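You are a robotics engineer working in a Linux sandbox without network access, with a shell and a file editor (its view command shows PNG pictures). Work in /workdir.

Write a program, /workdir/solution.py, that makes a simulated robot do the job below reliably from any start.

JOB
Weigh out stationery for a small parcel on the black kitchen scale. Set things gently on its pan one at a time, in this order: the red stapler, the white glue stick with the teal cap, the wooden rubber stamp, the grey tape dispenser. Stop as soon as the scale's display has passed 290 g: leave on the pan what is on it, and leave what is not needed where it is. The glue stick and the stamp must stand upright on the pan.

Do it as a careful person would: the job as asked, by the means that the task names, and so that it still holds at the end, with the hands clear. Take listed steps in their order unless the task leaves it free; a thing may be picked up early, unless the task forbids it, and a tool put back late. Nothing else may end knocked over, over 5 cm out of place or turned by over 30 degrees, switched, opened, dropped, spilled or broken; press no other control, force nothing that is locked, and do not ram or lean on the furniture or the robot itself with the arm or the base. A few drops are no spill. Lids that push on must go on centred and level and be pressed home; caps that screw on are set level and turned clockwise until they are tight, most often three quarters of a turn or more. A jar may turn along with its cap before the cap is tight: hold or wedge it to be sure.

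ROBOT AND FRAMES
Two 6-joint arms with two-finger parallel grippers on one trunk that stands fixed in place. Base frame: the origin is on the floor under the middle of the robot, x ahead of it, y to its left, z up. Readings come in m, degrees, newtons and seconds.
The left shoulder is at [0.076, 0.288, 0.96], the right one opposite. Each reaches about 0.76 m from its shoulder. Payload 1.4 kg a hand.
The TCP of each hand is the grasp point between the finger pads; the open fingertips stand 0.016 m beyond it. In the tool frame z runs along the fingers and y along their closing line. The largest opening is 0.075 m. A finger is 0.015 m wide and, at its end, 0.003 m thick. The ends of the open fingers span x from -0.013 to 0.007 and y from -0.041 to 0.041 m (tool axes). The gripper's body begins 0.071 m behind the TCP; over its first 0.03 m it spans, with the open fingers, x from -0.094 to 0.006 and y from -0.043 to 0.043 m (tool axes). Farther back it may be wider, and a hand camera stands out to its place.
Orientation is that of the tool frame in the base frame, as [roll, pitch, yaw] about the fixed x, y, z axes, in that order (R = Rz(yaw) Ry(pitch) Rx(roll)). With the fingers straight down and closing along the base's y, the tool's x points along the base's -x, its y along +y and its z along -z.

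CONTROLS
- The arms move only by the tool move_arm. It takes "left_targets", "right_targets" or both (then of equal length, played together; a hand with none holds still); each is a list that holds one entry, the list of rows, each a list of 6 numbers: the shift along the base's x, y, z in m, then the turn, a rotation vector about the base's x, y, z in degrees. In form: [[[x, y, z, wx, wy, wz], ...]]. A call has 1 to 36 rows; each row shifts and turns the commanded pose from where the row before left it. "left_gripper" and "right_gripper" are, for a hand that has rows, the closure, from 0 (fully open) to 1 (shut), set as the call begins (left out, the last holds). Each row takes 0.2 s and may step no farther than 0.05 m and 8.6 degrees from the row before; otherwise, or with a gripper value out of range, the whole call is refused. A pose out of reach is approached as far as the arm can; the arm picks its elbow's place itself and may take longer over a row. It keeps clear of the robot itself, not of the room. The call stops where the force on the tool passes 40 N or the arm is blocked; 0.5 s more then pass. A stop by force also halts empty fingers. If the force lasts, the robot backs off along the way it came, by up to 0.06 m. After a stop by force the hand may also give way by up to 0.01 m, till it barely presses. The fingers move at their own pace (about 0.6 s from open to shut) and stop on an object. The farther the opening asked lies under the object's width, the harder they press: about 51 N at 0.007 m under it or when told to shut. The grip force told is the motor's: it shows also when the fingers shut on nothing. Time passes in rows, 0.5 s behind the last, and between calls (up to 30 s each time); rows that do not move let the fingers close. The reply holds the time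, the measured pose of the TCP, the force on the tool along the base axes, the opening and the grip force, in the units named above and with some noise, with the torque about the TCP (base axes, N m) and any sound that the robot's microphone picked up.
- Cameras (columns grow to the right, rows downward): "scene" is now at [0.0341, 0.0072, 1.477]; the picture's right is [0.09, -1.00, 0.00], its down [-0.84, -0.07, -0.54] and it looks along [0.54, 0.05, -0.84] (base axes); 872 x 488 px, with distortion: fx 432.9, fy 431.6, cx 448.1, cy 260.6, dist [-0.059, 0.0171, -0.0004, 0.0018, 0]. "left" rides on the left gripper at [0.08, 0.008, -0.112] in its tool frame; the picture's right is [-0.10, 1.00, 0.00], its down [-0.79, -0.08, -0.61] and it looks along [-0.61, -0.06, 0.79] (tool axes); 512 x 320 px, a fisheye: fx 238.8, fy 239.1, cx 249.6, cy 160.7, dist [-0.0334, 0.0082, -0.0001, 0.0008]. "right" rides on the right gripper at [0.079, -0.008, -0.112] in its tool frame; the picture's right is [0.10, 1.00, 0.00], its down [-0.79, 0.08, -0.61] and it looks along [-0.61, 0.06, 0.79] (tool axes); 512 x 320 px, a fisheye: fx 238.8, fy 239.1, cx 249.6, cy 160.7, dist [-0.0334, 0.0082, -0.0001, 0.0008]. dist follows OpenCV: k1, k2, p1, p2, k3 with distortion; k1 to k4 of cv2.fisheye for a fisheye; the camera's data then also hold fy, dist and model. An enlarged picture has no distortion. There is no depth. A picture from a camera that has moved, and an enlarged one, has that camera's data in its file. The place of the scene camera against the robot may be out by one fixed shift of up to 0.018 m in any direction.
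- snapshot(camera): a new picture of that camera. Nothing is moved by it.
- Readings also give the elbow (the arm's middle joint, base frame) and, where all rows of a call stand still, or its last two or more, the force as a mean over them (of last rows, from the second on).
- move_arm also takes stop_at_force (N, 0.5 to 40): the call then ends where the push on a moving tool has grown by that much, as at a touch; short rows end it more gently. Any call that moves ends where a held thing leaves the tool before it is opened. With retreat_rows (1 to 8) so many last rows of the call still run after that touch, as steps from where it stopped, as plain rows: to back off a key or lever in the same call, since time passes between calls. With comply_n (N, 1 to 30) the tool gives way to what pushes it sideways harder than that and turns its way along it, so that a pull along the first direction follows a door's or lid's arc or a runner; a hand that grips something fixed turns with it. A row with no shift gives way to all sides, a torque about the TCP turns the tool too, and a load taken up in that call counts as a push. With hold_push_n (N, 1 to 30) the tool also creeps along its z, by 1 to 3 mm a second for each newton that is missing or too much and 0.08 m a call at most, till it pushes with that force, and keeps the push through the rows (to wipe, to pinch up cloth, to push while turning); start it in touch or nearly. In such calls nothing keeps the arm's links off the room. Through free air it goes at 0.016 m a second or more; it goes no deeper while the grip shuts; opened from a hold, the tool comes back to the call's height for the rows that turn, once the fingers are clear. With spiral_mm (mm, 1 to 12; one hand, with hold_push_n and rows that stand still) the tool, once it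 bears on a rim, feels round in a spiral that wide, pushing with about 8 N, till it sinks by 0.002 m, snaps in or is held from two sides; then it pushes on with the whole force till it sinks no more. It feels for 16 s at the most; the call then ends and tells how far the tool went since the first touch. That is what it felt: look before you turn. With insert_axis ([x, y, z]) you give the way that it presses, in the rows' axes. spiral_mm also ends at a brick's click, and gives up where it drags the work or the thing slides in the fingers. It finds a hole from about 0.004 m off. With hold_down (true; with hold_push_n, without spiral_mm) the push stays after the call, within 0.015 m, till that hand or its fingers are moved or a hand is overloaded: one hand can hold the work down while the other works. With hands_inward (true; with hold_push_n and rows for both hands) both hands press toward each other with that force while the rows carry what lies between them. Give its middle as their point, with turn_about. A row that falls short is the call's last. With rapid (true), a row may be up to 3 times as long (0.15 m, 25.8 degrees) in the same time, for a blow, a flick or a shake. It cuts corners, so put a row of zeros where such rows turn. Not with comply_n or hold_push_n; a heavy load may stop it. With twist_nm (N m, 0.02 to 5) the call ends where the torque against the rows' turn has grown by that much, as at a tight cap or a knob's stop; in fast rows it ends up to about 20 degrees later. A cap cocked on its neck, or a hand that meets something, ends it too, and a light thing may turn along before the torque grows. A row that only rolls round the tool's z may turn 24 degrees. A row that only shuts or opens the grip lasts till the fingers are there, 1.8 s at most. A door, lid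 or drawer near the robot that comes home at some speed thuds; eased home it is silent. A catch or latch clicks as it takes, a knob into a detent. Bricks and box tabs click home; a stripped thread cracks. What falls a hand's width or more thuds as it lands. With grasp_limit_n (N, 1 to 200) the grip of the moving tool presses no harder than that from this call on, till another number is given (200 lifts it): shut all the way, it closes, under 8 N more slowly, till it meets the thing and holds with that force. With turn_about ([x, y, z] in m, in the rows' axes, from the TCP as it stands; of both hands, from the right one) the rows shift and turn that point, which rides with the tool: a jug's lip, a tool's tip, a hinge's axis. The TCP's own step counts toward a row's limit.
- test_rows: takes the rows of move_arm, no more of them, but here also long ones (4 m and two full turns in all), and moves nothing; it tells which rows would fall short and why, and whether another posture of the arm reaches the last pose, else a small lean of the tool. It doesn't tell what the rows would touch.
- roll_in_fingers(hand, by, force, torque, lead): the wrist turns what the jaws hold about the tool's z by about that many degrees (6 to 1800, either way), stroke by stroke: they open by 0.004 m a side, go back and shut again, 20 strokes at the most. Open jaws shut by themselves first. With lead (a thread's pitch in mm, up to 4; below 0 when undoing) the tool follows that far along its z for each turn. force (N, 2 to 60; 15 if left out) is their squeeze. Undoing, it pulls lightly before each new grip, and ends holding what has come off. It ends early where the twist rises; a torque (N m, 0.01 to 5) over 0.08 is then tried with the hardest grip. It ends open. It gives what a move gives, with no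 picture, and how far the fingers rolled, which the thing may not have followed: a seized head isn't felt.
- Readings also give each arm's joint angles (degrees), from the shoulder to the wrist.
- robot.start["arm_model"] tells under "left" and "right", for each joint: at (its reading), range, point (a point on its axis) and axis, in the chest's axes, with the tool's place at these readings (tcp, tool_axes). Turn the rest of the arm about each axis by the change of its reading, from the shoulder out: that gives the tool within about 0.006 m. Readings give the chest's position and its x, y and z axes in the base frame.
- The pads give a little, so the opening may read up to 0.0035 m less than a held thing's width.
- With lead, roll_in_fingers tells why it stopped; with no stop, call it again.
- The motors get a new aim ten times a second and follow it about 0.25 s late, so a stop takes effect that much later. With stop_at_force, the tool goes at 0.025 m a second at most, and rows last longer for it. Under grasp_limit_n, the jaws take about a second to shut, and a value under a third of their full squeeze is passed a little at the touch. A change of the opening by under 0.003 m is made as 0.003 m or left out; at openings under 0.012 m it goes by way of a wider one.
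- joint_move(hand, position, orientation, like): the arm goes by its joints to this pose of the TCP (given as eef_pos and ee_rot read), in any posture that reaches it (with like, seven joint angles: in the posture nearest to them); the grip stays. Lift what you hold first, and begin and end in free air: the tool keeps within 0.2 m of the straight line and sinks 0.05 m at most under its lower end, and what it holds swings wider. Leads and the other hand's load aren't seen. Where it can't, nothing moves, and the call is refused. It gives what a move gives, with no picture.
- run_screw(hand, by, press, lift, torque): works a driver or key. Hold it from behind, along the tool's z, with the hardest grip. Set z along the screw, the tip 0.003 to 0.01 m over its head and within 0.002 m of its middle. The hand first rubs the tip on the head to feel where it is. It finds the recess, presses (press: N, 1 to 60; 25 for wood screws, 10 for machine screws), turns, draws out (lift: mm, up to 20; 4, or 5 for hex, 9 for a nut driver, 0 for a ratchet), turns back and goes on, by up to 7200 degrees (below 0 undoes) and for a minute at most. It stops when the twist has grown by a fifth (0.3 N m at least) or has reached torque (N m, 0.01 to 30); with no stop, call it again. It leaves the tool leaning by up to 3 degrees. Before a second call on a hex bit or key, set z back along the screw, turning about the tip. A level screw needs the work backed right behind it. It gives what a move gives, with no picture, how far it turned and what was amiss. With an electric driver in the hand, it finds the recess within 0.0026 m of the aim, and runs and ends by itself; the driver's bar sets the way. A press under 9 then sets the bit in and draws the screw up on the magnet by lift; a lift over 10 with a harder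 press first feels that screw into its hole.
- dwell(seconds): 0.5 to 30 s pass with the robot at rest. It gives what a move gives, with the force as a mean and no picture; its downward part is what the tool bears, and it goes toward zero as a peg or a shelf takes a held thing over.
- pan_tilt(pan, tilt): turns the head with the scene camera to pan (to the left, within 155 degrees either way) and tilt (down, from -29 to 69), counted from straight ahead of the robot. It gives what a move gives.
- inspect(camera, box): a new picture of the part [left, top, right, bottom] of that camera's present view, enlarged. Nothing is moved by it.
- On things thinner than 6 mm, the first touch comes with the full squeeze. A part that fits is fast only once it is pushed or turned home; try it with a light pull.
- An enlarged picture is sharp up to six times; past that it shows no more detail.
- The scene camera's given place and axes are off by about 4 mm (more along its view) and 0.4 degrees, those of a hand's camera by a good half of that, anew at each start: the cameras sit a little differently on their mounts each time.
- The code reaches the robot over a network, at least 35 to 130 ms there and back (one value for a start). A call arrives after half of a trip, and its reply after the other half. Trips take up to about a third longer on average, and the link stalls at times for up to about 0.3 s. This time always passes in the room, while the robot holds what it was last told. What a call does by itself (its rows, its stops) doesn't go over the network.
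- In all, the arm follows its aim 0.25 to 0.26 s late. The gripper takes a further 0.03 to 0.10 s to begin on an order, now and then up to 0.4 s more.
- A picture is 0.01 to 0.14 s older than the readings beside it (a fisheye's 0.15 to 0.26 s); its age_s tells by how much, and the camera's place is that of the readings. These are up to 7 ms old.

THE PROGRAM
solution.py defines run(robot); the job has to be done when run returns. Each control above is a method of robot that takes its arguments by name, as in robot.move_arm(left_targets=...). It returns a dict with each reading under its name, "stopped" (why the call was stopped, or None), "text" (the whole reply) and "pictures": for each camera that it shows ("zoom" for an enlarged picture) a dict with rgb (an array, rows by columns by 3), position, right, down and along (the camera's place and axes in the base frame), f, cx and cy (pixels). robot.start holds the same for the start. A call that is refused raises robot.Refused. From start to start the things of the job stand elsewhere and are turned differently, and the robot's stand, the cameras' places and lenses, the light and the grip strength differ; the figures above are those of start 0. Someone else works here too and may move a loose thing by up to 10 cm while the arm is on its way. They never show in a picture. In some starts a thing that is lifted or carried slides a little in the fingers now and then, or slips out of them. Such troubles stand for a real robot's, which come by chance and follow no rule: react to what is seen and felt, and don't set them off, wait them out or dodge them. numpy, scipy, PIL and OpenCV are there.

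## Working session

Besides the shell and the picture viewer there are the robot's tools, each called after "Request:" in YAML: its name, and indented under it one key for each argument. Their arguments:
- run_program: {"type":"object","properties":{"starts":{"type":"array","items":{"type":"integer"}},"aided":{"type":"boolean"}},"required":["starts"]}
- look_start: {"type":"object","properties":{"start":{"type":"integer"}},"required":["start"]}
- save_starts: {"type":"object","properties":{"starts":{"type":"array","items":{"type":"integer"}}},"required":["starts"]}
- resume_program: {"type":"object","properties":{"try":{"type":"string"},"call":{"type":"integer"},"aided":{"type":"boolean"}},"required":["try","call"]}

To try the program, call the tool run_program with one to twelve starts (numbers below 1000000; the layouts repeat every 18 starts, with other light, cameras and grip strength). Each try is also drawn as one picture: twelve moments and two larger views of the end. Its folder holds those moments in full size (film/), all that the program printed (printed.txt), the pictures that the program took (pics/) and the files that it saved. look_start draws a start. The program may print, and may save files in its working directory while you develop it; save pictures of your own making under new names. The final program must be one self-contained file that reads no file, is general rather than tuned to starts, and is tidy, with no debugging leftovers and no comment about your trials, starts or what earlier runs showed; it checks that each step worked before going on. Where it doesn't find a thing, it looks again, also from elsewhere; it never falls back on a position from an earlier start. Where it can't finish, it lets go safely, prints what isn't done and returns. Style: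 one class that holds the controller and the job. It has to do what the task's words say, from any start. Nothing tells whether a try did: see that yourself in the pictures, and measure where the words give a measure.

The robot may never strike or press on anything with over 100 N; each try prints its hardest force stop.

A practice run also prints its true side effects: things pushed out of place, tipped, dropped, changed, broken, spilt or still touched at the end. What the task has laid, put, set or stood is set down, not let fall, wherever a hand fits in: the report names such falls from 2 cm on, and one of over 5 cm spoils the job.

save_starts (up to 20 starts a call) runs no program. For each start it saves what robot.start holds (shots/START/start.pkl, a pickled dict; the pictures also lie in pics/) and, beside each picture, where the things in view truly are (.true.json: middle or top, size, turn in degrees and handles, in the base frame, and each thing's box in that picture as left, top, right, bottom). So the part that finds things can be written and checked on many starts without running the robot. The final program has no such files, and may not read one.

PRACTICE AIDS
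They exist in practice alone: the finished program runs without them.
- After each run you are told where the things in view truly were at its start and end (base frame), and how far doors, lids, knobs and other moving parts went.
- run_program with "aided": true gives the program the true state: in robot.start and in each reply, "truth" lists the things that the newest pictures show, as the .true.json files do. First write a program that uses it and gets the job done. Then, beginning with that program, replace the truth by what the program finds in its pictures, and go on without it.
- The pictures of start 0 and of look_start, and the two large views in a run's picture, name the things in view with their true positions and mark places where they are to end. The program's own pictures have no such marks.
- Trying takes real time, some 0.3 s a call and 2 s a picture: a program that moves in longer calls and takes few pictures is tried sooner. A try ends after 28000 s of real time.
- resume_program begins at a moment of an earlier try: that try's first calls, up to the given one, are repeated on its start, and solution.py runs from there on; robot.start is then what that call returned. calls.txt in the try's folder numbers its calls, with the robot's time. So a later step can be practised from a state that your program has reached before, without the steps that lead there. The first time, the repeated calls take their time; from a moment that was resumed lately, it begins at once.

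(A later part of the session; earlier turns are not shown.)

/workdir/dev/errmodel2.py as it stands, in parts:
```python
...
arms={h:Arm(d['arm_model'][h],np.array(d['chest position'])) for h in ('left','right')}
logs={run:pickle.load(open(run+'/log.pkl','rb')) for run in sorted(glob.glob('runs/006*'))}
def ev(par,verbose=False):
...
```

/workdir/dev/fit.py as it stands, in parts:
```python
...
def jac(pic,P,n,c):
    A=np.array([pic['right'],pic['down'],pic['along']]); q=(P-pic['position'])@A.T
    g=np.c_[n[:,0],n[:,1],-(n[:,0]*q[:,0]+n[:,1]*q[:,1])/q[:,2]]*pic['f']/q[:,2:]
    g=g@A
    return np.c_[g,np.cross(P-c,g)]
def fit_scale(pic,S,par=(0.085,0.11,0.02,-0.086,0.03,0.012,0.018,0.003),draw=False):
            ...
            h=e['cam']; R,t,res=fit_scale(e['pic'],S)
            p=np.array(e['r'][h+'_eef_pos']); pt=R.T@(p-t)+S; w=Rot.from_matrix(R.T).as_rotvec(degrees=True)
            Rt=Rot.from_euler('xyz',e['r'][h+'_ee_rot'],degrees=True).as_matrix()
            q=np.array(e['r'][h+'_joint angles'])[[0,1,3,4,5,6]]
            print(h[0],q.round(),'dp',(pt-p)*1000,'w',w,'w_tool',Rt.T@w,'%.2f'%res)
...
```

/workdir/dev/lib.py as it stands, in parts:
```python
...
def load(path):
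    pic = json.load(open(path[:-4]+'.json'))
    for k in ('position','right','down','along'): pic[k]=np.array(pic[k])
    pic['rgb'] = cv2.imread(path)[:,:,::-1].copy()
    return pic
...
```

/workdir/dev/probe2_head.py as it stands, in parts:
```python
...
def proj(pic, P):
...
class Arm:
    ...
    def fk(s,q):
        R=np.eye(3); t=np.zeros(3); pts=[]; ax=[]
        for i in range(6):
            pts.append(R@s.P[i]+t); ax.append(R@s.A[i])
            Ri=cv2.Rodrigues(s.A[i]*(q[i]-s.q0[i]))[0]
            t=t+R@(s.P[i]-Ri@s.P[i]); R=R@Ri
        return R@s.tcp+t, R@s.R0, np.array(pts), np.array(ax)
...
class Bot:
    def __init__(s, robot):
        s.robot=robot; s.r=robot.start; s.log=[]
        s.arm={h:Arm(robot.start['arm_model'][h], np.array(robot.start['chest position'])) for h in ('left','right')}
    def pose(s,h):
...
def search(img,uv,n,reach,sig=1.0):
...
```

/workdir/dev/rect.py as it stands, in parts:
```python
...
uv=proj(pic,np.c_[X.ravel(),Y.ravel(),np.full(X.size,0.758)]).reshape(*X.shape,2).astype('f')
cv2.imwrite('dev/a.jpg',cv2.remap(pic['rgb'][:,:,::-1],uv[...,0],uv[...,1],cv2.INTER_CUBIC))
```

Request:
run_program:
  starts: [8,12,13]
  aided: true

```text
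start 8: the program ran to its end; ended at 199 s after 176 calls; force stops 0; side effects: stamp tipped; stamp on the floor; stamp was dropped, not set down; rubber stamp was let fall 71 cm into its place; picture: runs/007_start8/film.png
truly, at the start (base frame, m): stapler middle [0.469, -0.209, 0.756], turned -24.0 degrees; kitchen scale pan top [0.432, -0.05, 0.758], turned -90.0 degrees; glue stick middle [0.285, 0.08, 0.788], turned 72.0 degrees; rubber stamp middle [0.27, 0.294, 0.779], turned -7.0 degrees; tape dispenser middle [0.431, -0.423, 0.776], turned -79.0 degrees; brown paper bag middle [0.33, -0.725, 0.885]; kitchen scale tare button middle [0.328, -0.105, 0.759], slid to -0.0 (shut 0.0, open 0.002); kitchen scale middle [0.414, -0.05, 0.749], turned -90.0 degrees; stapler arm middle [0.47, -0.21, 0.781], turned to -0.0 degrees (shut 0.0, open 9.0)
truly, at the end (base frame, m): stapler middle [0.43, -0.11, 0.774], turned 0.0 degrees; kitchen scale pan top [0.432, -0.05, 0.758], turned -90.0 degrees; glue stick middle [0.494, -0.001, 0.806], turned 89.0 degrees; rubber stamp middle [-0.002, 0.319, 0.016], turned -109.0 degrees; tape dispenser middle [0.41, -0.417, 0.776], turned -79.0 degrees; kitchen scale tare button middle [0.328, -0.105, 0.759], slid to -0.0 (shut 0.0, open 0.002); brown paper bag middle [0.33, -0.725, 0.885]; stapler arm middle [0.431, -0.11, 0.799], turned to -0.0 degrees (shut 0.0, open 9.0); kitchen scale middle [0.414, -0.05, 0.749], turned -90.0 degrees
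truly, parts that move: kitchen scale tare button slides from 0 (shut) to 2 (open) mm: -0 at the start, -0 to -0 on the way, -0 at the end; stapler arm turns from 0 (shut) to 9 (open) degrees: -0 at the start, -0 to -0 on the way, -0 at the end; button of the front black pen slides from 0 (shut) to 6 (open) mm: -0 at the start, -0 to -0 on the way, -0 at the end; button of the side black pen slides from 0 (shut) to 6 (open) mm: -0 at the start, -0 to -0 on the way, -0 at the end
r [ 0.2  0.3 -4.5] [ 0.1 -0.1  0.6]
   err [-1.2 -0.7  0. ] [ 0.   0.3 -0.1]
   err [ 0.7 -0.5 -5.3] [0.2 0.4 0. ]
   err [ 1.4 -1.7  5.6] [-0.4 -0.5 -0.1]
0.004 [-6.3, 4.4, -1.0]
   err [ 1.7 -1.   1.9] [-0.5 -0.3 -0. ]
   err [-0.6 -0.6  1. ] [-0.1  0.1 -0. ]
0.001 [2.6, -3.9, 0.1]
   err [ 0.7 -0.2 -0.3] [-0.2 -0.1  0.1]
-0.002 [0.4, -0.2, 1.0]
{'name': 'glue stick', 'centre': [0.494, -0.001, 0.806], 'size': [0.025, 0.024, 0.097], 'yaw': 89.0, 'tilt': 0, 'foot_top_z': [0.758, 0.855]}
rubber stamp head -32.0 az -1.6365770416167194
   err [  8.4 -46.3   2. ] [-4.8 11.5 48. ]
   err [2.4 1.1 0.8] [ 0.9  0.1 -0.4]
   err [2.5 0.8 1.5] [ 0.2  0.1 -0. ]
   err [ -0.7  -6.7 -32.3] [-1.   2.8  8.8]
   err [ -0.7  -6.9 -32.3] [-1.   2.8  8.8]
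   err [ -0.7  -6.9 -32.2] [-1.   2.8  8.8]
grip 0.0285 26.4
STOP stopped in row 9 (left hand): the held thing left the tool; the commanded pose is now the measured one
grip 0.001 0.0
   err [  1.6 -21.8 -97.9] [-2.2 10.  26. ]
   err [-0.2 -4.3  3.8] [-0.2 -0.5  0.2]
   err [  2.  -21.6 -85.5] [-2.8  8.8 25.6]
   err [ 1.7 -4.1 -5.4] [-0.1  0.3  0.5]
0.004 [-3.0, 3.9, 0.8]
   err [  2.2 -22.3 -85. ] [-3.2  8.7 25.7]
   err [ 1.2 -3.2 -6.9] [0.2 0.6 0.3]
0.001 [-3.6, 5.1, 0.9]
   err [  1.6 -22.4 -84.9] [-2.7  8.9 25.6]
   err [ -1.2  -3.1 -10.8] [-0.3  0.4  0.5]
-0.002 [-3.0, 4.1, 0.4]
{'name': 'rubber stamp', 'centre': [-0.002, 0.319, 0.016], 'size': [0.062, 0.032, 0.078], 'yaw': -109.0, 'tilt': 89, 'foot_top_z': [-0.001, 0.032], 'handles': [[0.019, 0.311, 0.016]]}
tape dispenser head -79.0 az -18.34223728650309
   err [-7.8  2.1 -0.6] [-0.3  1.   0.2]
   err [ 3.  -1.   6.4] [-0.4 -0.6  0.1]
   err [ 4.3 -1.   6.2] [-0.4 -1.   0.1]
   err [-6.   1.4  1.8] [-0.1  0.6  0.2]
   err [-0.1  0.1  4.4] [-0.3 -0.2  0.1]
   err [ 2.6 -0.4  3.5] [-0.2 -0.8  0.1]
grip 0.058 28.0
STOP stopped in row 6 (right hand): the held thing left the tool; the commanded pose is now the measured one
grip 0.03 0.1
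   err [-3.1 -4.1 20.1] [ 0.  -0.2  0.7]
   err [ 3.7  3.4 13.7] [ 0.9 -1.  -0. ]
   err [-1.3 -2.  16. ] [ 0.1 -0.3 -0.1]
   err [-0.7 -1.8 14.9] [ 0.1 -0.3 -0. ]
0.004 [6.0, 3.5, -3.3]
   err [-0.8 -1.4 13. ] [ 0.3 -0.5 -0. ]
   err [-0.3 -1.5 12.4] [ 0.  -0.2 -0.2]
0.001 [4.5, 5.1, 1.4]
   err [-1.  -1.  10.2] [ 0.1 -0.1  0.1]
   err [-0.8 -1.2  9.6] [ 0.1 -0.1 -0. ]
-0.002 [-2.4, -2.3, 3.5]
{'name': 'tape dispenser', 'centre': [0.41, -0.417, 0.776], 'size': [0.15, 0.058, 0.072], 'yaw': -79.0, 'tilt': 0, 'foot_top_z': [0.74, 0.812]}

start 12: the program ran to its end; ended at 174 s after 176 calls; force stops 0; side effects: tape dispenser was pushed out of place; tape dispenser was to be left alone; picture: runs/007_start12/film.png
truly, at the start (base frame, m): stapler middle [0.394, -0.258, 0.756], turned 155.0 degrees; kitchen scale pan top [0.464, -0.05, 0.758], turned -90.0 degrees; glue stick middle [0.314, 0.076, 0.788], turned 173.0 degrees; rubber stamp middle [0.349, 0.259, 0.779], turned 137.0 degrees; tape dispenser middle [0.417, -0.427, 0.776], turned 43.0 degrees; kitchen scale tare button middle [0.36, -0.105, 0.759], slid to -0.0 (shut 0.0, open 0.002); kitchen scale middle [0.446, -0.05, 0.749], turned -90.0 degrees; stapler arm middle [0.393, -0.257, 0.781], turned to -0.0 degrees (shut 0.0, open 9.0)
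truly, at the end (base frame, m): stapler middle [0.466, -0.114, 0.774], turned 179.0 degrees; kitchen scale pan top [0.464, -0.05, 0.758], turned -90.0 degrees; glue stick middle [0.512, 0.002, 0.806], turned -171.0 degrees; rubber stamp middle [0.426, 0.017, 0.797], turned -170.0 degrees; tape dispenser middle [0.459, -0.052, 0.794], turned 0.0 degrees; brown paper bag middle [0.38, -0.725, 0.885]; kitchen scale tare button middle [0.36, -0.105, 0.759], slid to -0.0 (shut 0.0, open 0.002); stapler arm middle [0.465, -0.114, 0.799], turned to -0.0 degrees (shut 0.0, open 9.0)
truly, parts that move: kitchen scale tare button slides from 0 (shut) to 2 (open) mm: -0 at the start, -0 to -0 on the way, -0 at the end; stapler arm turns from 0 (shut) to 9 (open) degrees: -0 at the start, -0 to 0.5 on the way, -0 at the end; button of the front black pen slides from 0 (shut) to 6 (open) mm: -0 at the start, -0 to -0 on the way, -0 at the end; button of the side black pen slides from 0 (shut) to 6 (open) mm: -0 at the start, -0 to -0 on the way, -0 at the end
 az -41.40874096279447
   err [-1.1  3.3 -2. ] [ 0.3  0.8 -0.2]
   err [0.5 0.  1.5] [-0.  -0.1  0.1]
   err [ 0.8 -1.1  1.5] [-0.1 -0.2  0.1]
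   err [-0.8  2.  -2. ] [0.3 0.2 0.2]
   err [-0.3 -0.   0.4] [0.1 0.  0.1]
grip 0.0235 25.5
grip 0.0235 32.0
   err [ 2.1  1.  -6.8] [0.2 0.3 0.5]
   err [ 1.9 -0.3  4.6] [-0.3 -0.3  0.3]
   err [ 0.9  0.2 -5.6] [0.  0.1 0.3]
   err [0.8 0.1 0.4] [0.1 0.  0.2]
0.004 [-2.1, 1.8, 1.8]
   err [ 0.8  0.1 -3. ] [0.1 0.  0.2]
   err [-0.2  0.7 -2.8] [0.2 0.3 0.2]
0.001 [0.2, -0.6, 2.0]
   err [ 0.   0.7 -5.2] [0.2 0.3 0.2]
   err [ 1.  -0.4  0.5] [ 0.2 -0.   0.2]
-0.002 [2.7, -1.6, 0.8]
{'name': 'glue stick', 'centre': [0.512, 0.002, 0.806], 'size': [0.025, 0.024, 0.097], 'yaw': -171.0, 'tilt': 0, 'foot_top_z': [0.758, 0.855]}
rubber stamp head -68.00000000000001 az -8.074583205337618
   err [-3.1 -0.8 -3.9] [ 0.   0.4 -0.1]
   err [ 1.5 -0.3  1.4] [-0.1 -0.3  0.2]
   err [0.7 0.5 1.5] [-0.  -0.1  0.2]
   err [-2.2 -0.1 -3.1] [-0.1  0.3  0.1]
   err [1.  0.2 0.7] [-0.1  0.   0.1]
   err [1.  0.  0.6] [-0.1  0.   0.1]
grip 0.0296 31.3
grip 0.0297 31.4
   err [ 1.9 -0.8 -2.4] [0.2 0.  0.5]
   err [ 2.9 -1.4  3.3] [-0.1 -0.4  0.1]
   err [ 1.  -0.9 -3.2] [ 0.1  0.1 -0. ]
   err [ 0.3 -0.3 -0.7] [ 0.2  0.2 -0. ]
0.004 [-0.7, -0.2, 1.8]
   err [ 1.4 -0.5 -2.6] [ 0.1  0.1 -0. ]
   err [ 0.7 -0.8  0.9] [ 0. -0. -0.]
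0.001 [-0.2, 0.4, 1.7]
   err [ 1.  -0.6 -1.6] [ 0.1  0.1 -0. ]
   err [ 1.2 -0.5 -1.4] [0.1 0.1 0.1]
-0.002 [-1.6, 3.2, 2.4]
{'name': 'rubber stamp', 'centre': [0.426, 0.011, 0.797], 'size': [0.062, 0.032, 0.078], 'yaw': -175.0, 'tilt': 0, 'foot_top_z': [0.758, 0.836], 'handles': [[0.426, 0.011, 0.819]]}
tape dispenser head 42.99999999999999 az -19.582623942636793
   err [-3.8  2.9 -4.9] [0.3 0.5 0.1]
   err [ 0.2 -0.3  0.2] [ 0.1 -0.   0.1]
   err [-3.8  2.9 -5. ] [0.3 0.4 0.1]
   err [ 1.  -0.3  1.7] [-0.  -0.1  0. ]
   err [ 0.9 -0.4  1.6] [-0.  -0.1 -0.1]
grip 0.0579 26.5
grip 0.0579 26.9
   err [13.8  6.1 13.6] [ 1.1 -3.7 -0.2]
   err [ 3.1  3.1 10.3] [ 0.5 -1.1  0.1]
   err [6.7 4.7 2.6] [ 0.7 -1.6  0. ]
   err [5.7 3.1 3.5] [ 0.5 -1.4 -0. ]
0.004 [-6.4, -3.6, 0.1]
   err [5.6 3.6 0.5] [ 0.5 -1.4  0.1]
   err [5.7 3.1 0.8] [ 0.5 -1.4 -0. ]
0.001 [-3.0, -2.5, 1.9]
   err [ 5.6  3.5 -2.1] [ 0.5 -1.4  0.1]
   err [ 5.6  3.3 -1.7] [ 0.5 -1.4  0.1]
-0.002 [-6.6, -3.3, 5.3]
{'name': 'tape dispenser', 'centre': [0.459, -0.052, 0.794], 'size': [0.15, 0.058, 0.072], 'yaw': 0.0, 'tilt': 0, 'foot_top_z': [0.758, 0.83]}

start 13: the program ran to its end; ended at 185 s after 174 calls; force stops 0; side effects: tape dispenser was pushed out of place; tape dispenser was to be left alone; picture: runs/007_start13/film.png
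truly, at the start (base frame, m): stapler middle [0.517, -0.226, 0.756], turned -12.0 degrees; kitchen scale pan top [0.548, -0.05, 0.758], turned -90.0 degrees; glue stick middle [0.426, 0.076, 0.788], turned 72.0 degrees; rubber stamp middle [0.412, 0.227, 0.779], turned -52.0 degrees; tape dispenser middle [0.516, -0.417, 0.776], turned 58.0 degrees; brown paper bag middle [0.43, -0.725, 0.885]; kitchen scale tare button middle [0.444, -0.105, 0.759], slid to -0.0 (shut 0.0, open 0.002); kitchen scale middle [0.53, -0.05, 0.749], turned -90.0 degrees; stapler arm middle [0.518, -0.226, 0.781], turned to -0.0 degrees (shut 0.0, open 9.0)
truly, at the end (base frame, m): stapler middle [0.547, -0.115, 0.774], turned 3.0 degrees; glue stick middle [0.59, 0.019, 0.806], turned 78.0 degrees; rubber stamp middle [0.507, 0.016, 0.797], turned 6.0 degrees; tape dispenser middle [0.538, -0.05, 0.794], turned 1.0 degrees; brown paper bag middle [0.43, -0.725, 0.885]; kitchen scale tare button middle [0.444, -0.105, 0.759], slid to -0.0 (shut 0.0, open 0.002)
truly, parts that move: kitchen scale tare button slides from 0 (shut) to 2 (open) mm: -0 at the start, -0 to -0 on the way, -0 at the end; stapler arm turns from 0 (shut) to 9 (open) degrees: -0 at the start, -0 to 0.1 on the way, -0 at the end; button of the front black pen slides from 0 (shut) to 6 (open) mm: -0 at the start, -0 to -0 on the way, -0 at the end; button of the side black pen slides from 0 (shut) to 6 (open) mm: -0 at the start, -0 to -0 on the way, -0 at the end; button of the rear black pen slides from 0 (shut) to 6 (open) mm: -0 at the start, -0 to -0 on the way, -0 at the end
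-0.   0. ]
   err [ 0.1 -0.1  0.8] [ 0.1 -0.   0. ]
grip 0.0235 27.3
grip 0.0235 27.8
NO IK [0.6   0.008 0.93 ]
NO IK [0.6   0.008 0.85 ]
   err [ 34.6 -11.6   9.4] [-0.5 -0.6  1.7]
   err [  4.2  -0.2 -12. ] [1.  1.9 0.6]
NO IK [0.6   0.008 0.834]
   err [ 30.  -10.9  -5.8] [1.3 2.7 1.2]
   err [ -1.6   3.7 -23.8] [1.6 3.2 0.9]
0.004 [-7.4, 3.7, 4.0]
NO IK [0.6   0.008 0.831]
   err [ 32.2 -12.1  -8.8] [1.7 3.3 1.3]
   err [  0.8   3.8 -22.4] [1.5 3.3 0.9]
0.001 [-7.6, 5.5, 3.2]
NO IK [0.6   0.008 0.828]
   err [ 34.9 -13.2 -11.6] [1.9 4.2 1.4]
   err [ -3.8   4.8 -29.1] [2.  3.8 0.9]
-0.002 [-7.3, 5.2, 4.8]
NO IK [0.6   0.008 0.94 ]
{'name': 'glue stick', 'centre': [0.59, 0.019, 0.806], 'size': [0.025, 0.024, 0.097], 'yaw': 77.0, 'tilt': 0, 'foot_top_z': [0.758, 0.855]}
rubber stamp head -77.0 az -11.716278707329247
   err [ 47.9 -21.1  -3.1] [8.7 2.7 2.8]
   err [ 2.1 -0.4  2. ] [0.6 0.2 0.1]
   err [ 1.5 -1.1  0.4] [ 0.  -0.5  0.1]
   err [ 52.1 -20.5   2.1] [8.6 1.2 2.8]
   err [-0.6 -0.1 -4.8] [0.8 1.3 0.1]
   err [ 0.8 -0.7  0.9] [-0.2  0.  -0. ]
grip 0.03 28.0
grip 0.03 28.7
   err [ 51.8 -21.4  -2.7] [3.8 8.6 2.7]
   err [ 0.7  1.  -0.3] [0.4 0.6 0.3]
   err [ 46.2 -21.   -0.7] [4.3 8.8 2. ]
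   err [ 8.3  1.  -1.1] [-0.5 -0.   1.2]
0.004 [-8.5, 4.3, 0.7]
   err [ 43.6 -18.9  -4.1] [5.  9.6 1.8]
   err [10.  -0.9  1.6] [-0.8 -0.7  1.2]
0.001 [-8.9, 6.8, 1.2]
   err [ 42.2 -17.9  -7.4] [ 5.3 10.3  2. ]
   err [ 7.5 -0.4 -0.8] [-0.3 -0.6  1. ]
-0.002 [-8.3, 4.6, 1.6]
{'name': 'rubber stamp', 'centre': [0.508, 0.012, 0.797], 'size': [0.062, 0.032, 0.078], 'yaw': 5.0, 'tilt': 0, 'foot_top_z': [0.758, 0.836], 'handles': [[0.508, 0.012, 0.819]]}
tape dispenser head 57.99999999999999 az -14.39046324874091
   err [-2.9  2.  -4.7] [0.4 0.7 0.2]
   err [-1.2  0.8 -1. ] [ 0.3  0.1 -0.1]
   err [ 1.6 -0.6  2.2] [ 0.1 -0.3 -0.1]
   err [-3.4  2.1 -4.7] [ 0.3  0.6 -0. ]
   err [ 0.7 -0.   0.5] [ 0.1  0.1 -0.2]
grip 0.058 29.6
grip 0.058 29.6
   err [13.   5.3 17.6] [ 1.  -3.6 -0.4]
   err [ 4.9  4.  13.7] [ 1.1 -1.3  0.1]
   err [5.9 3.6 3.7] [ 0.8 -1.7 -0.3]
   err [5.5 3.2 3.6] [ 0.7 -1.6 -0.4]
0.004 [-0.3, -0.2, 0.8]
   err [5.4 3.8 1.2] [ 0.6 -1.6 -0.4]
   err [5.5 2.6 1.3] [ 0.5 -1.4 -0.5]
0.001 [3.4, 2.1, 3.6]
   err [ 5.2  3.2 -1.6] [ 0.5 -1.5 -0.5]
   err [ 5.9  2.1 -1. ] [ 0.6 -1.5 -0.5]
-0.002 [-10.2, -6.5, 3.5]
{'name': 'tape dispenser', 'centre': [0.538, -0.05, 0.794], 'size': [0.15, 0.058, 0.072], 'yaw': 1.0, 'tilt': 0, 'foot_top_z': [0.758, 0.83]}
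```

```bash
cd /workdir; cat > dev/logsheet.py <<'E'
import sys,pickle,cv2,numpy as np,re,glob
out,cols,size,pat=sys.argv[1],int(sys.argv[2]),tuple(map(int,sys.argv[3].split('x'))),sys.argv[4]
ims=[]
for run in sys.argv[5:]:
    for i,e in enumerate(pickle.load(open(run+'/log.pkl','rb'))):
        if e.get('pic') is None or not re.search(pat,e['cam']+' '+str(e['tag'])): continue
        im=e['pic']['rgb'][:,:,::-1].copy()
        if 'DISP' in out: im=im[im.shape[0]//4:-im.shape[0]//4,im.shape[1]//4:-im.shape[1]//4]
        if e['cam']!='scene': im=im[::-1,::-1]
        k=min(size[0]/im.shape[1],size[1]/im.shape[0]); im=cv2.resize(im,None,fx=k,fy=k,interpolation=cv2.INTER_AREA)
        t=np.zeros((size[1],size[0],3),'u1'); t[:im.shape[0],:im.shape[1]]=im[:size[1],:size[0]]
        cv2.putText(t,'%s:%d %s'%(run.split('start')[-1],i,e['tag']),(2,11),0,0.4,(0,255,255),1); ims.append(t)
while len(ims)%cols: ims.append(ims[0]*0)
cv2.imwrite(out,np.vstack([np.hstack(ims[i:i+cols]) for i in range(0,len(ims),cols)]),[cv2.IMWRITE_JPEG_QUALITY,88]); print(len(ims))
E
python3 dev/logsheet.py dev/DISP.jpg 8 200x112 'disp|weight' runs/007_start8 runs/007_start12 runs/007_start13;  python3 dev/logsheet.py dev/b.jpg 6 300x300 'above|near| at|shut|lifted|hover' runs/007_start12
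```

```text
80
24
```

View /workdir/dev/DISP.jpg

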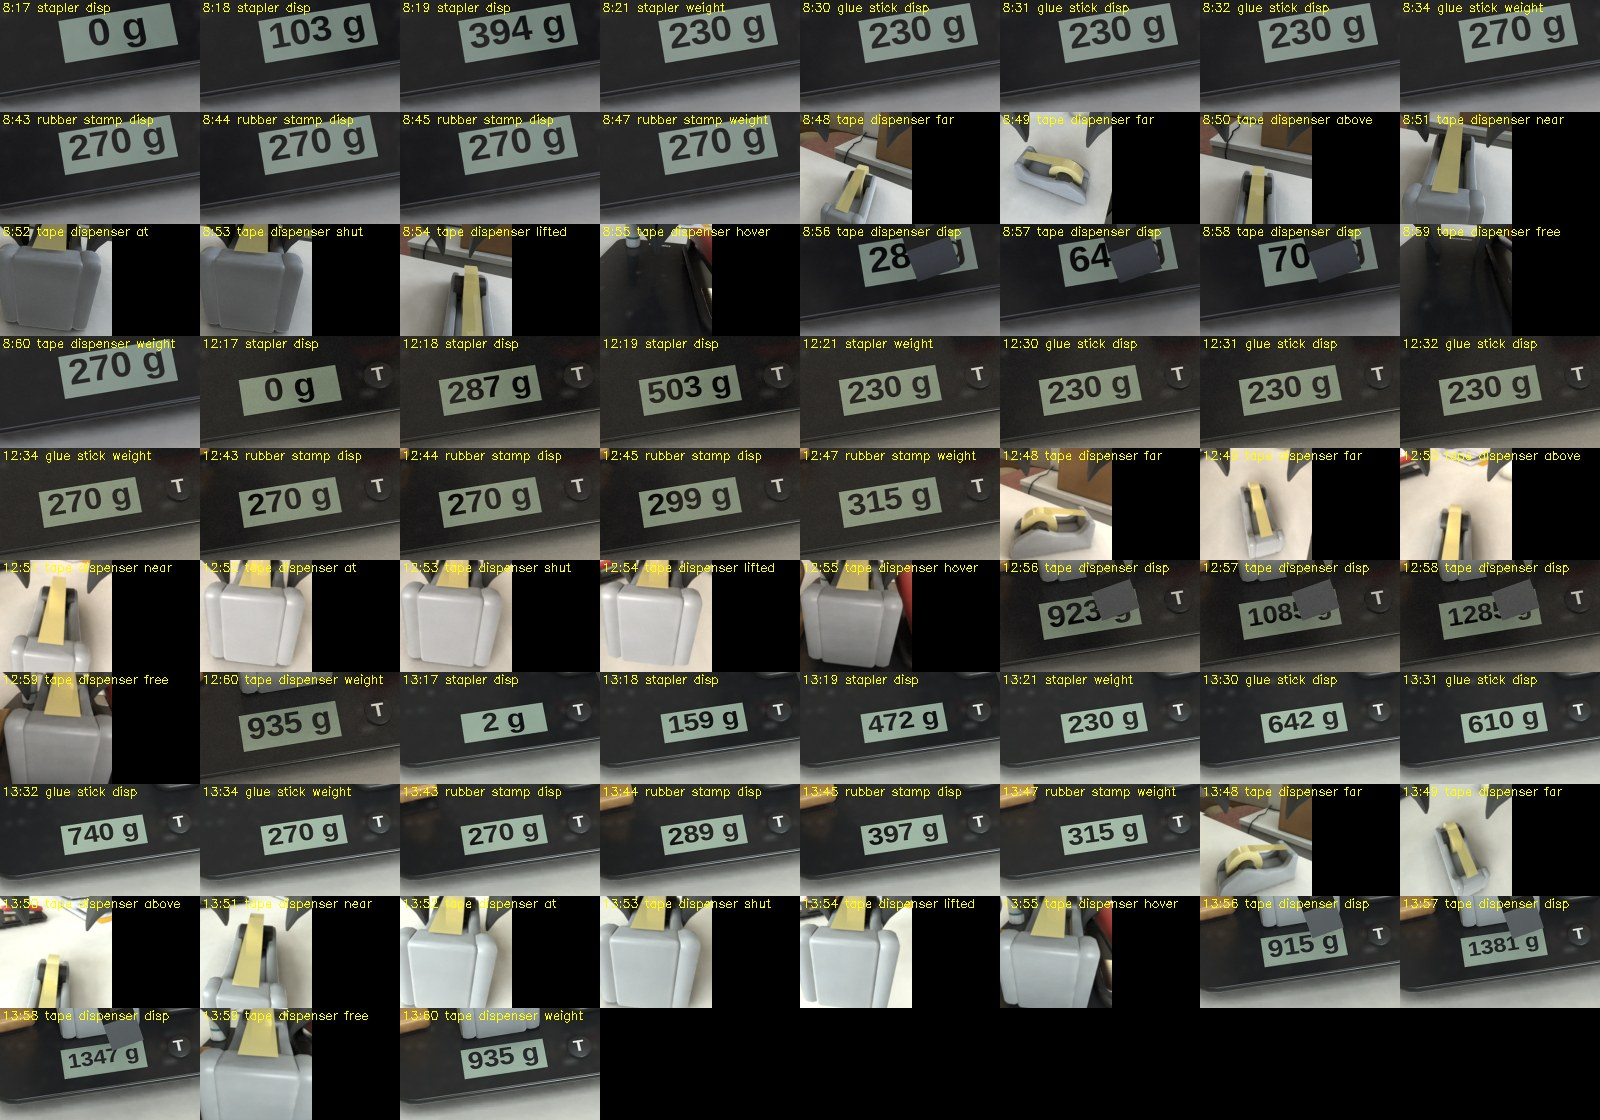

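View /workdir/dev/b.jpg

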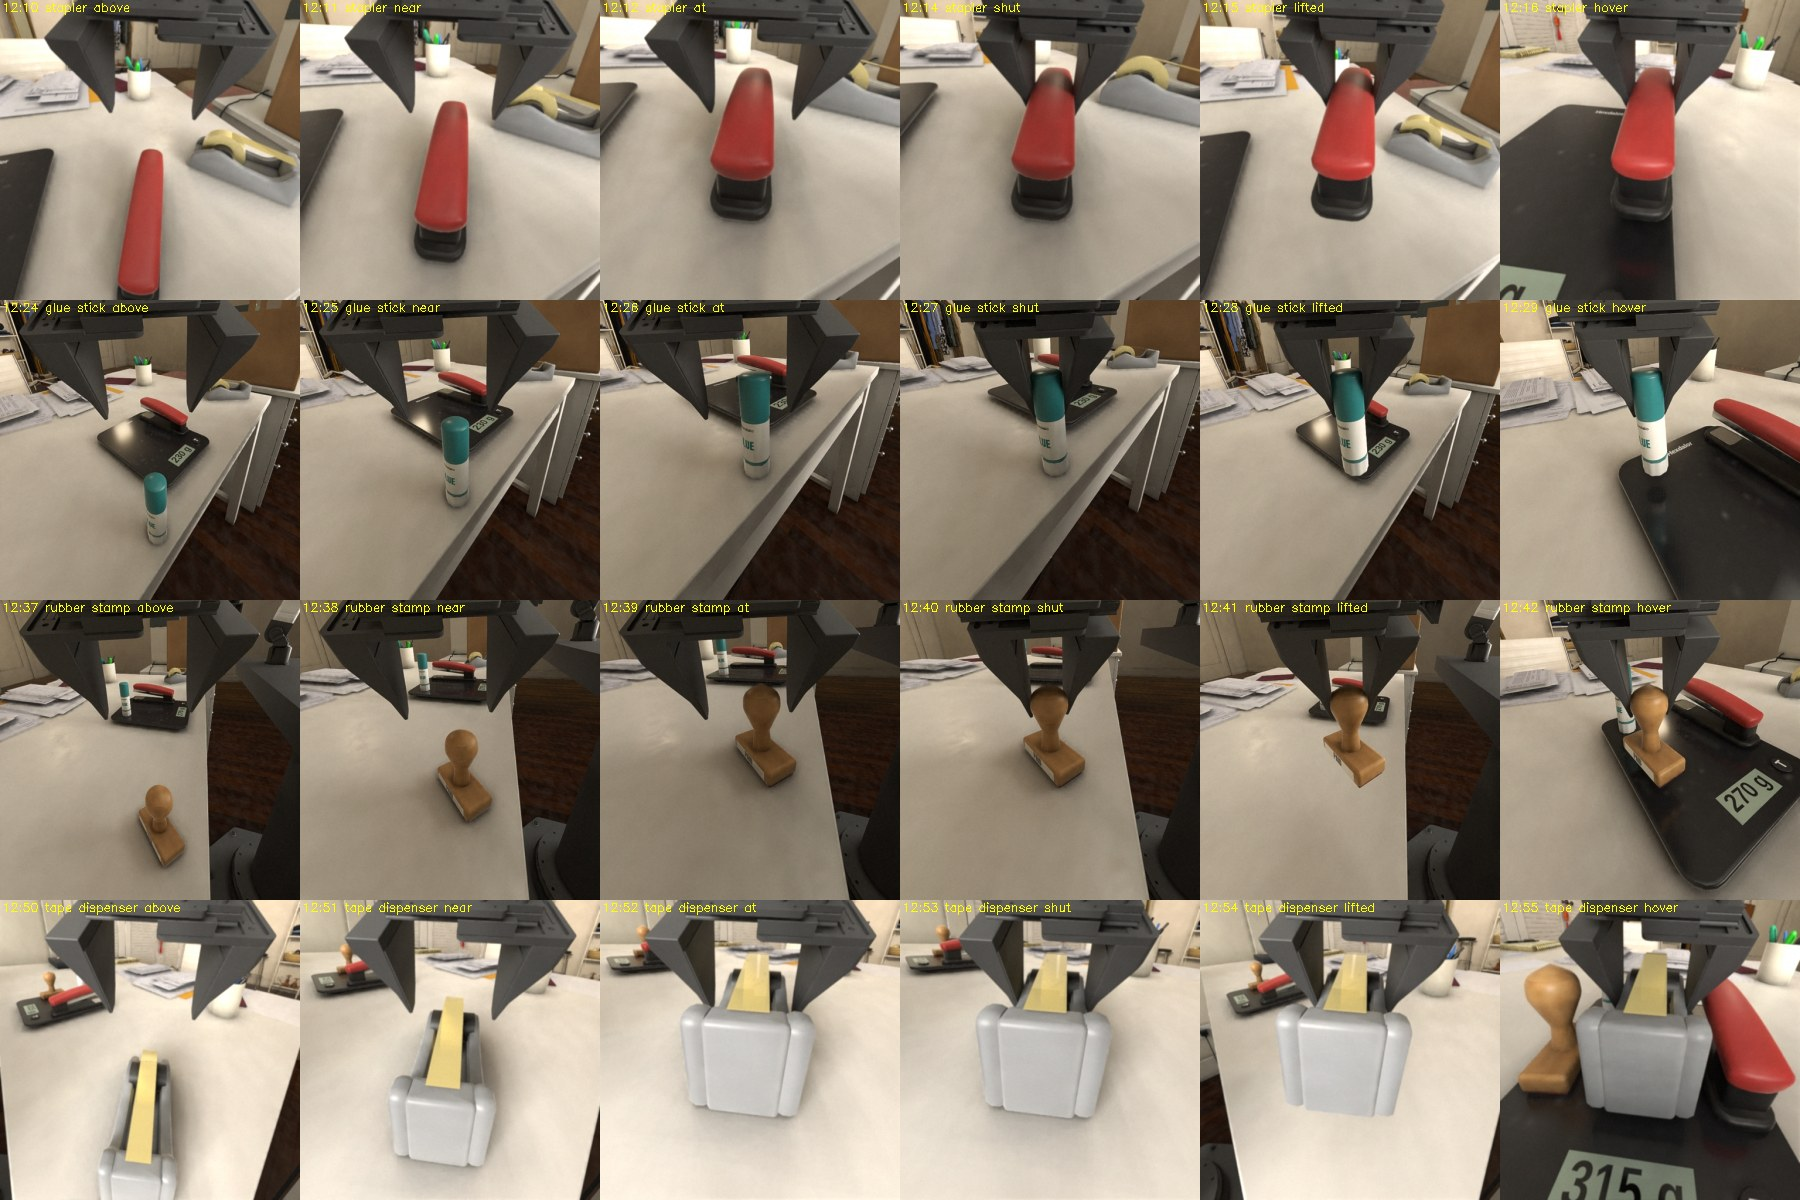

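```bash
cd /workdir; cat > dev/calviews.py <<'E'
# offline: calibrated views with true object poses, for shape modelling
from fit import *
PAR=(0.0845,0.1095,0.0195,-0.086,0.03,0.012,0.019,0.003)
out=[]
for run in sorted(glob.glob('runs/00[67]*')):
    log=pickle.load(open(run+'/log.pkl','rb')); st=run.split('start')[-1]
    d=pickle.load(open(f'shots/{st}/start.pkl','rb'))
    T={}
    for c in ['scene','left','right']:
        for t in json.load(open(f'shots/{st}/pics/000_{c}.true.json'))['things']: T[t['name']]=t
    S=np.array(T['kitchen scale']['centre'])-[0,0,0.009]
    def corrected(pic,R,t):
        p=dict(pic); p['position']=R.T@(pic['position']-t)+S
        for k in('right','down','along'): p[k]=R.T@pic[k]
        return p
    for h in ('left','right','scene'):
        if h=='scene':
            E=[e for e in log if e['tag']=='kitchen scale pan']
            if not E: continue
            pic=dict(E[0]['pic']); pic['rgb']=(pic['rgb']/255.)**2.2; R,t,res=fit_scale(pic,S,PAR)
            for e in log:
                if e['cam']=='scene' and e['tag'] in T: 
                    p=dict(e['pic']); p['position']=p['position']-(t-S); out.append(dict(run=run,cam=h,tag=e['tag'],pic=p,T=T))
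            continue
        arm=Arm(d['arm_model'][h],np.array(d['chest position'])); A=[];b=[]
        def JJ(e):
            q=np.radians(np.array(e['r'][h+'_joint angles'])[[0,1,3,4,5,6]]); p,R,pts,ax=arm.fk(q)
            M=np.zeros((6,3)); M[:3]=R
            return np.c_[np.vstack([np.cross(ax,p-pts).T,ax.T]),M]
        for e in log:
            if e['cam']!=h or e['tag']!='scale': continue
            pic=dict(e['pic']); pic['rgb']=(pic['rgb']/255.)**2.2; R,t,res=fit_scale(pic,S,PAR)
            p=np.array(e['r'][h+'_eef_pos']); dp=R.T@(p-t)+S-p
            if res>0.2 or np.abs(dp).max()>0.035: continue
            A.append(JJ(e)); b.append(np.r_[dp,Rot.from_matrix(R.T).as_rotvec()])
            out.append(dict(run=run,cam=h,tag='scale',pic=corrected(e['pic'],R,t),T=T,raw=e))
        w=np.tile([1/0.002]*3+[1/np.radians(0.3)]*3,len(b)); A=np.vstack(A); b=np.concatenate(b)
        x=np.linalg.lstsq(np.vstack([A*w[:,None],np.diag([1/np.radians(3)]*6+[1/0.003]*3)]),np.r_[b*w,np.zeros(9)],rcond=None)[0]
        r=(b-A@x).reshape(-1,6); print(run,h,len(r),(np.sqrt((r**2).mean(0))*[1e3,1e3,1e3,57,57,57]).round(1),(x[6:]*1000).round(1))
        for e in log:
            if e['cam']==h and e['tag'].split()[-1] in ('far','above','near','at'):
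                v=JJ(e)@x; R=cv2.Rodrigues(v[3:])[0]; p0=np.array(e['r'][h+'_eef_pos']); p=dict(e['pic'])
                p['position']=p0+v[:3]+R@(p['position']-p0)
                for k in('right','down','along'): p[k]=R@p[k]
                out.append(dict(run=run,cam=h,tag=e['tag'],pic=p,T=T,raw=e))
pickle.dump(out,open('dev/views.pkl','wb'))
# side views rectified onto each thing's middle plane
rows=[]
for n in ('stapler','tape dispenser','rubber stamp','glue stick'):
    c=[]
    for v in out:
        t=v['T'][n]; C=np.array(t['centre']); C[2]=0.74; R=Rot.from_euler('z',t['yaw'],degrees=True).as_matrix()
        l=R.T@(v['pic']['position']-C-[0,0,.04]); dist=np.linalg.norm(l); uv=proj(v['pic'],C+[0,0,0.04])[0]
        if v['cam']=='scene' or not(60<uv[0]<450 and 40<uv[1]<330): continue
        if n=='glue stick': R=Rot.from_euler('z',np.arctan2(*(v['pic']['position']-C)[1::-1])+np.pi/2).as_matrix(); l=R.T@(v['pic']['position']-C-[0,0,.04])
        c.append((-abs(l[1])/dist+dist*0.3,v,C,R,l/dist))
    c.sort(key=lambda a:a[0]); ims=[]
    for _,v,C,R,l in c[:2]:
        X,Z=np.meshgrid(np.arange(-.09,.09,1/4000),np.arange(.1,-.01,-1/4000))
        uv=proj(v['pic'],np.c_[X.ravel(),0*X.ravel(),Z.ravel()]@R.T+C).reshape(*X.shape,2).astype('f')
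        im=cv2.remap(v['pic']['rgb'][:,:,::-1].copy(),uv[...,0],uv[...,1],cv2.INTER_CUBIC)
        for k in range(0,720,40): im[::8,k]=(255,0,0)
        for k in range(0,440,40): im[k,::8]=(255,0,0)
        cv2.putText(im,str(l.round(2)),(5,20),0,.6,(0,0,255),1); ims.append(im[:440,:720])
    rows.append(np.hstack(ims))
cv2.imwrite('dev/a.jpg',np.vstack(rows))
E
python3 dev/calviews.py
```

```text
runs/006_start10 left 6 [0.9 1.6 1.6 0.2 0.3 0.4] [ 0.  -5.2  1.4]
runs/006_start10 right 8 [1.  1.3 2.1 0.3 0.2 0.3] [ 3.6  3.1 -2.6]
runs/006_start13 left 9 [1.  1.3 1.9 0.1 0.3 0.1] [-4.2 -2.5  3. ]
runs/006_start13 right 9 [1.4 1.2 1.6 0.2 0.3 0.3] [ 2.5 -1.7 -3.7]
runs/006_start2 left 6 [1.3 1.1 2.  0.1 0.3 0.3] [-3.7  1.4  0.3]
runs/006_start2 right 9 [1.  1.3 1.2 0.3 0.2 0.2] [ 0.6  1.7 -0.1]
runs/006_start8 left 9 [2.4 2.6 2.8 0.3 0.4 0.2] [-5.3  6.9  1.9]
runs/006_start8 right 9 [1.5 1.3 3.  0.2 0.2 0.2] [ 4.8  2.  -2.8]
runs/007_start12 left 4 [0.5 1.2 0.7 0.2 0.3 0.2] [ 0.5  0.4 -0.2]
runs/007_start12 right 4 [0.6 1.5 0.6 0.2 0.2 0.4] [ 3.2  2.3 -1.3]
runs/007_start13 left 4 [1.7 1.4 3.5 0.4 0.5 0.3] [-1.8 -2.7 -0.2]
runs/007_start13 right 4 [0.8 1.5 1.1 0.2 0.3 0.3] [ 2.2 -0.8 -2.4]
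runs/007_start8 left 4 [2.  1.7 4.1 0.7 0.8 0.2] [-6.   1.  -1.6]
runs/007_start8 right 4 [0.5 0.9 1.  0.1 0.1 0.2] [3.7 0.9 0.5]
```

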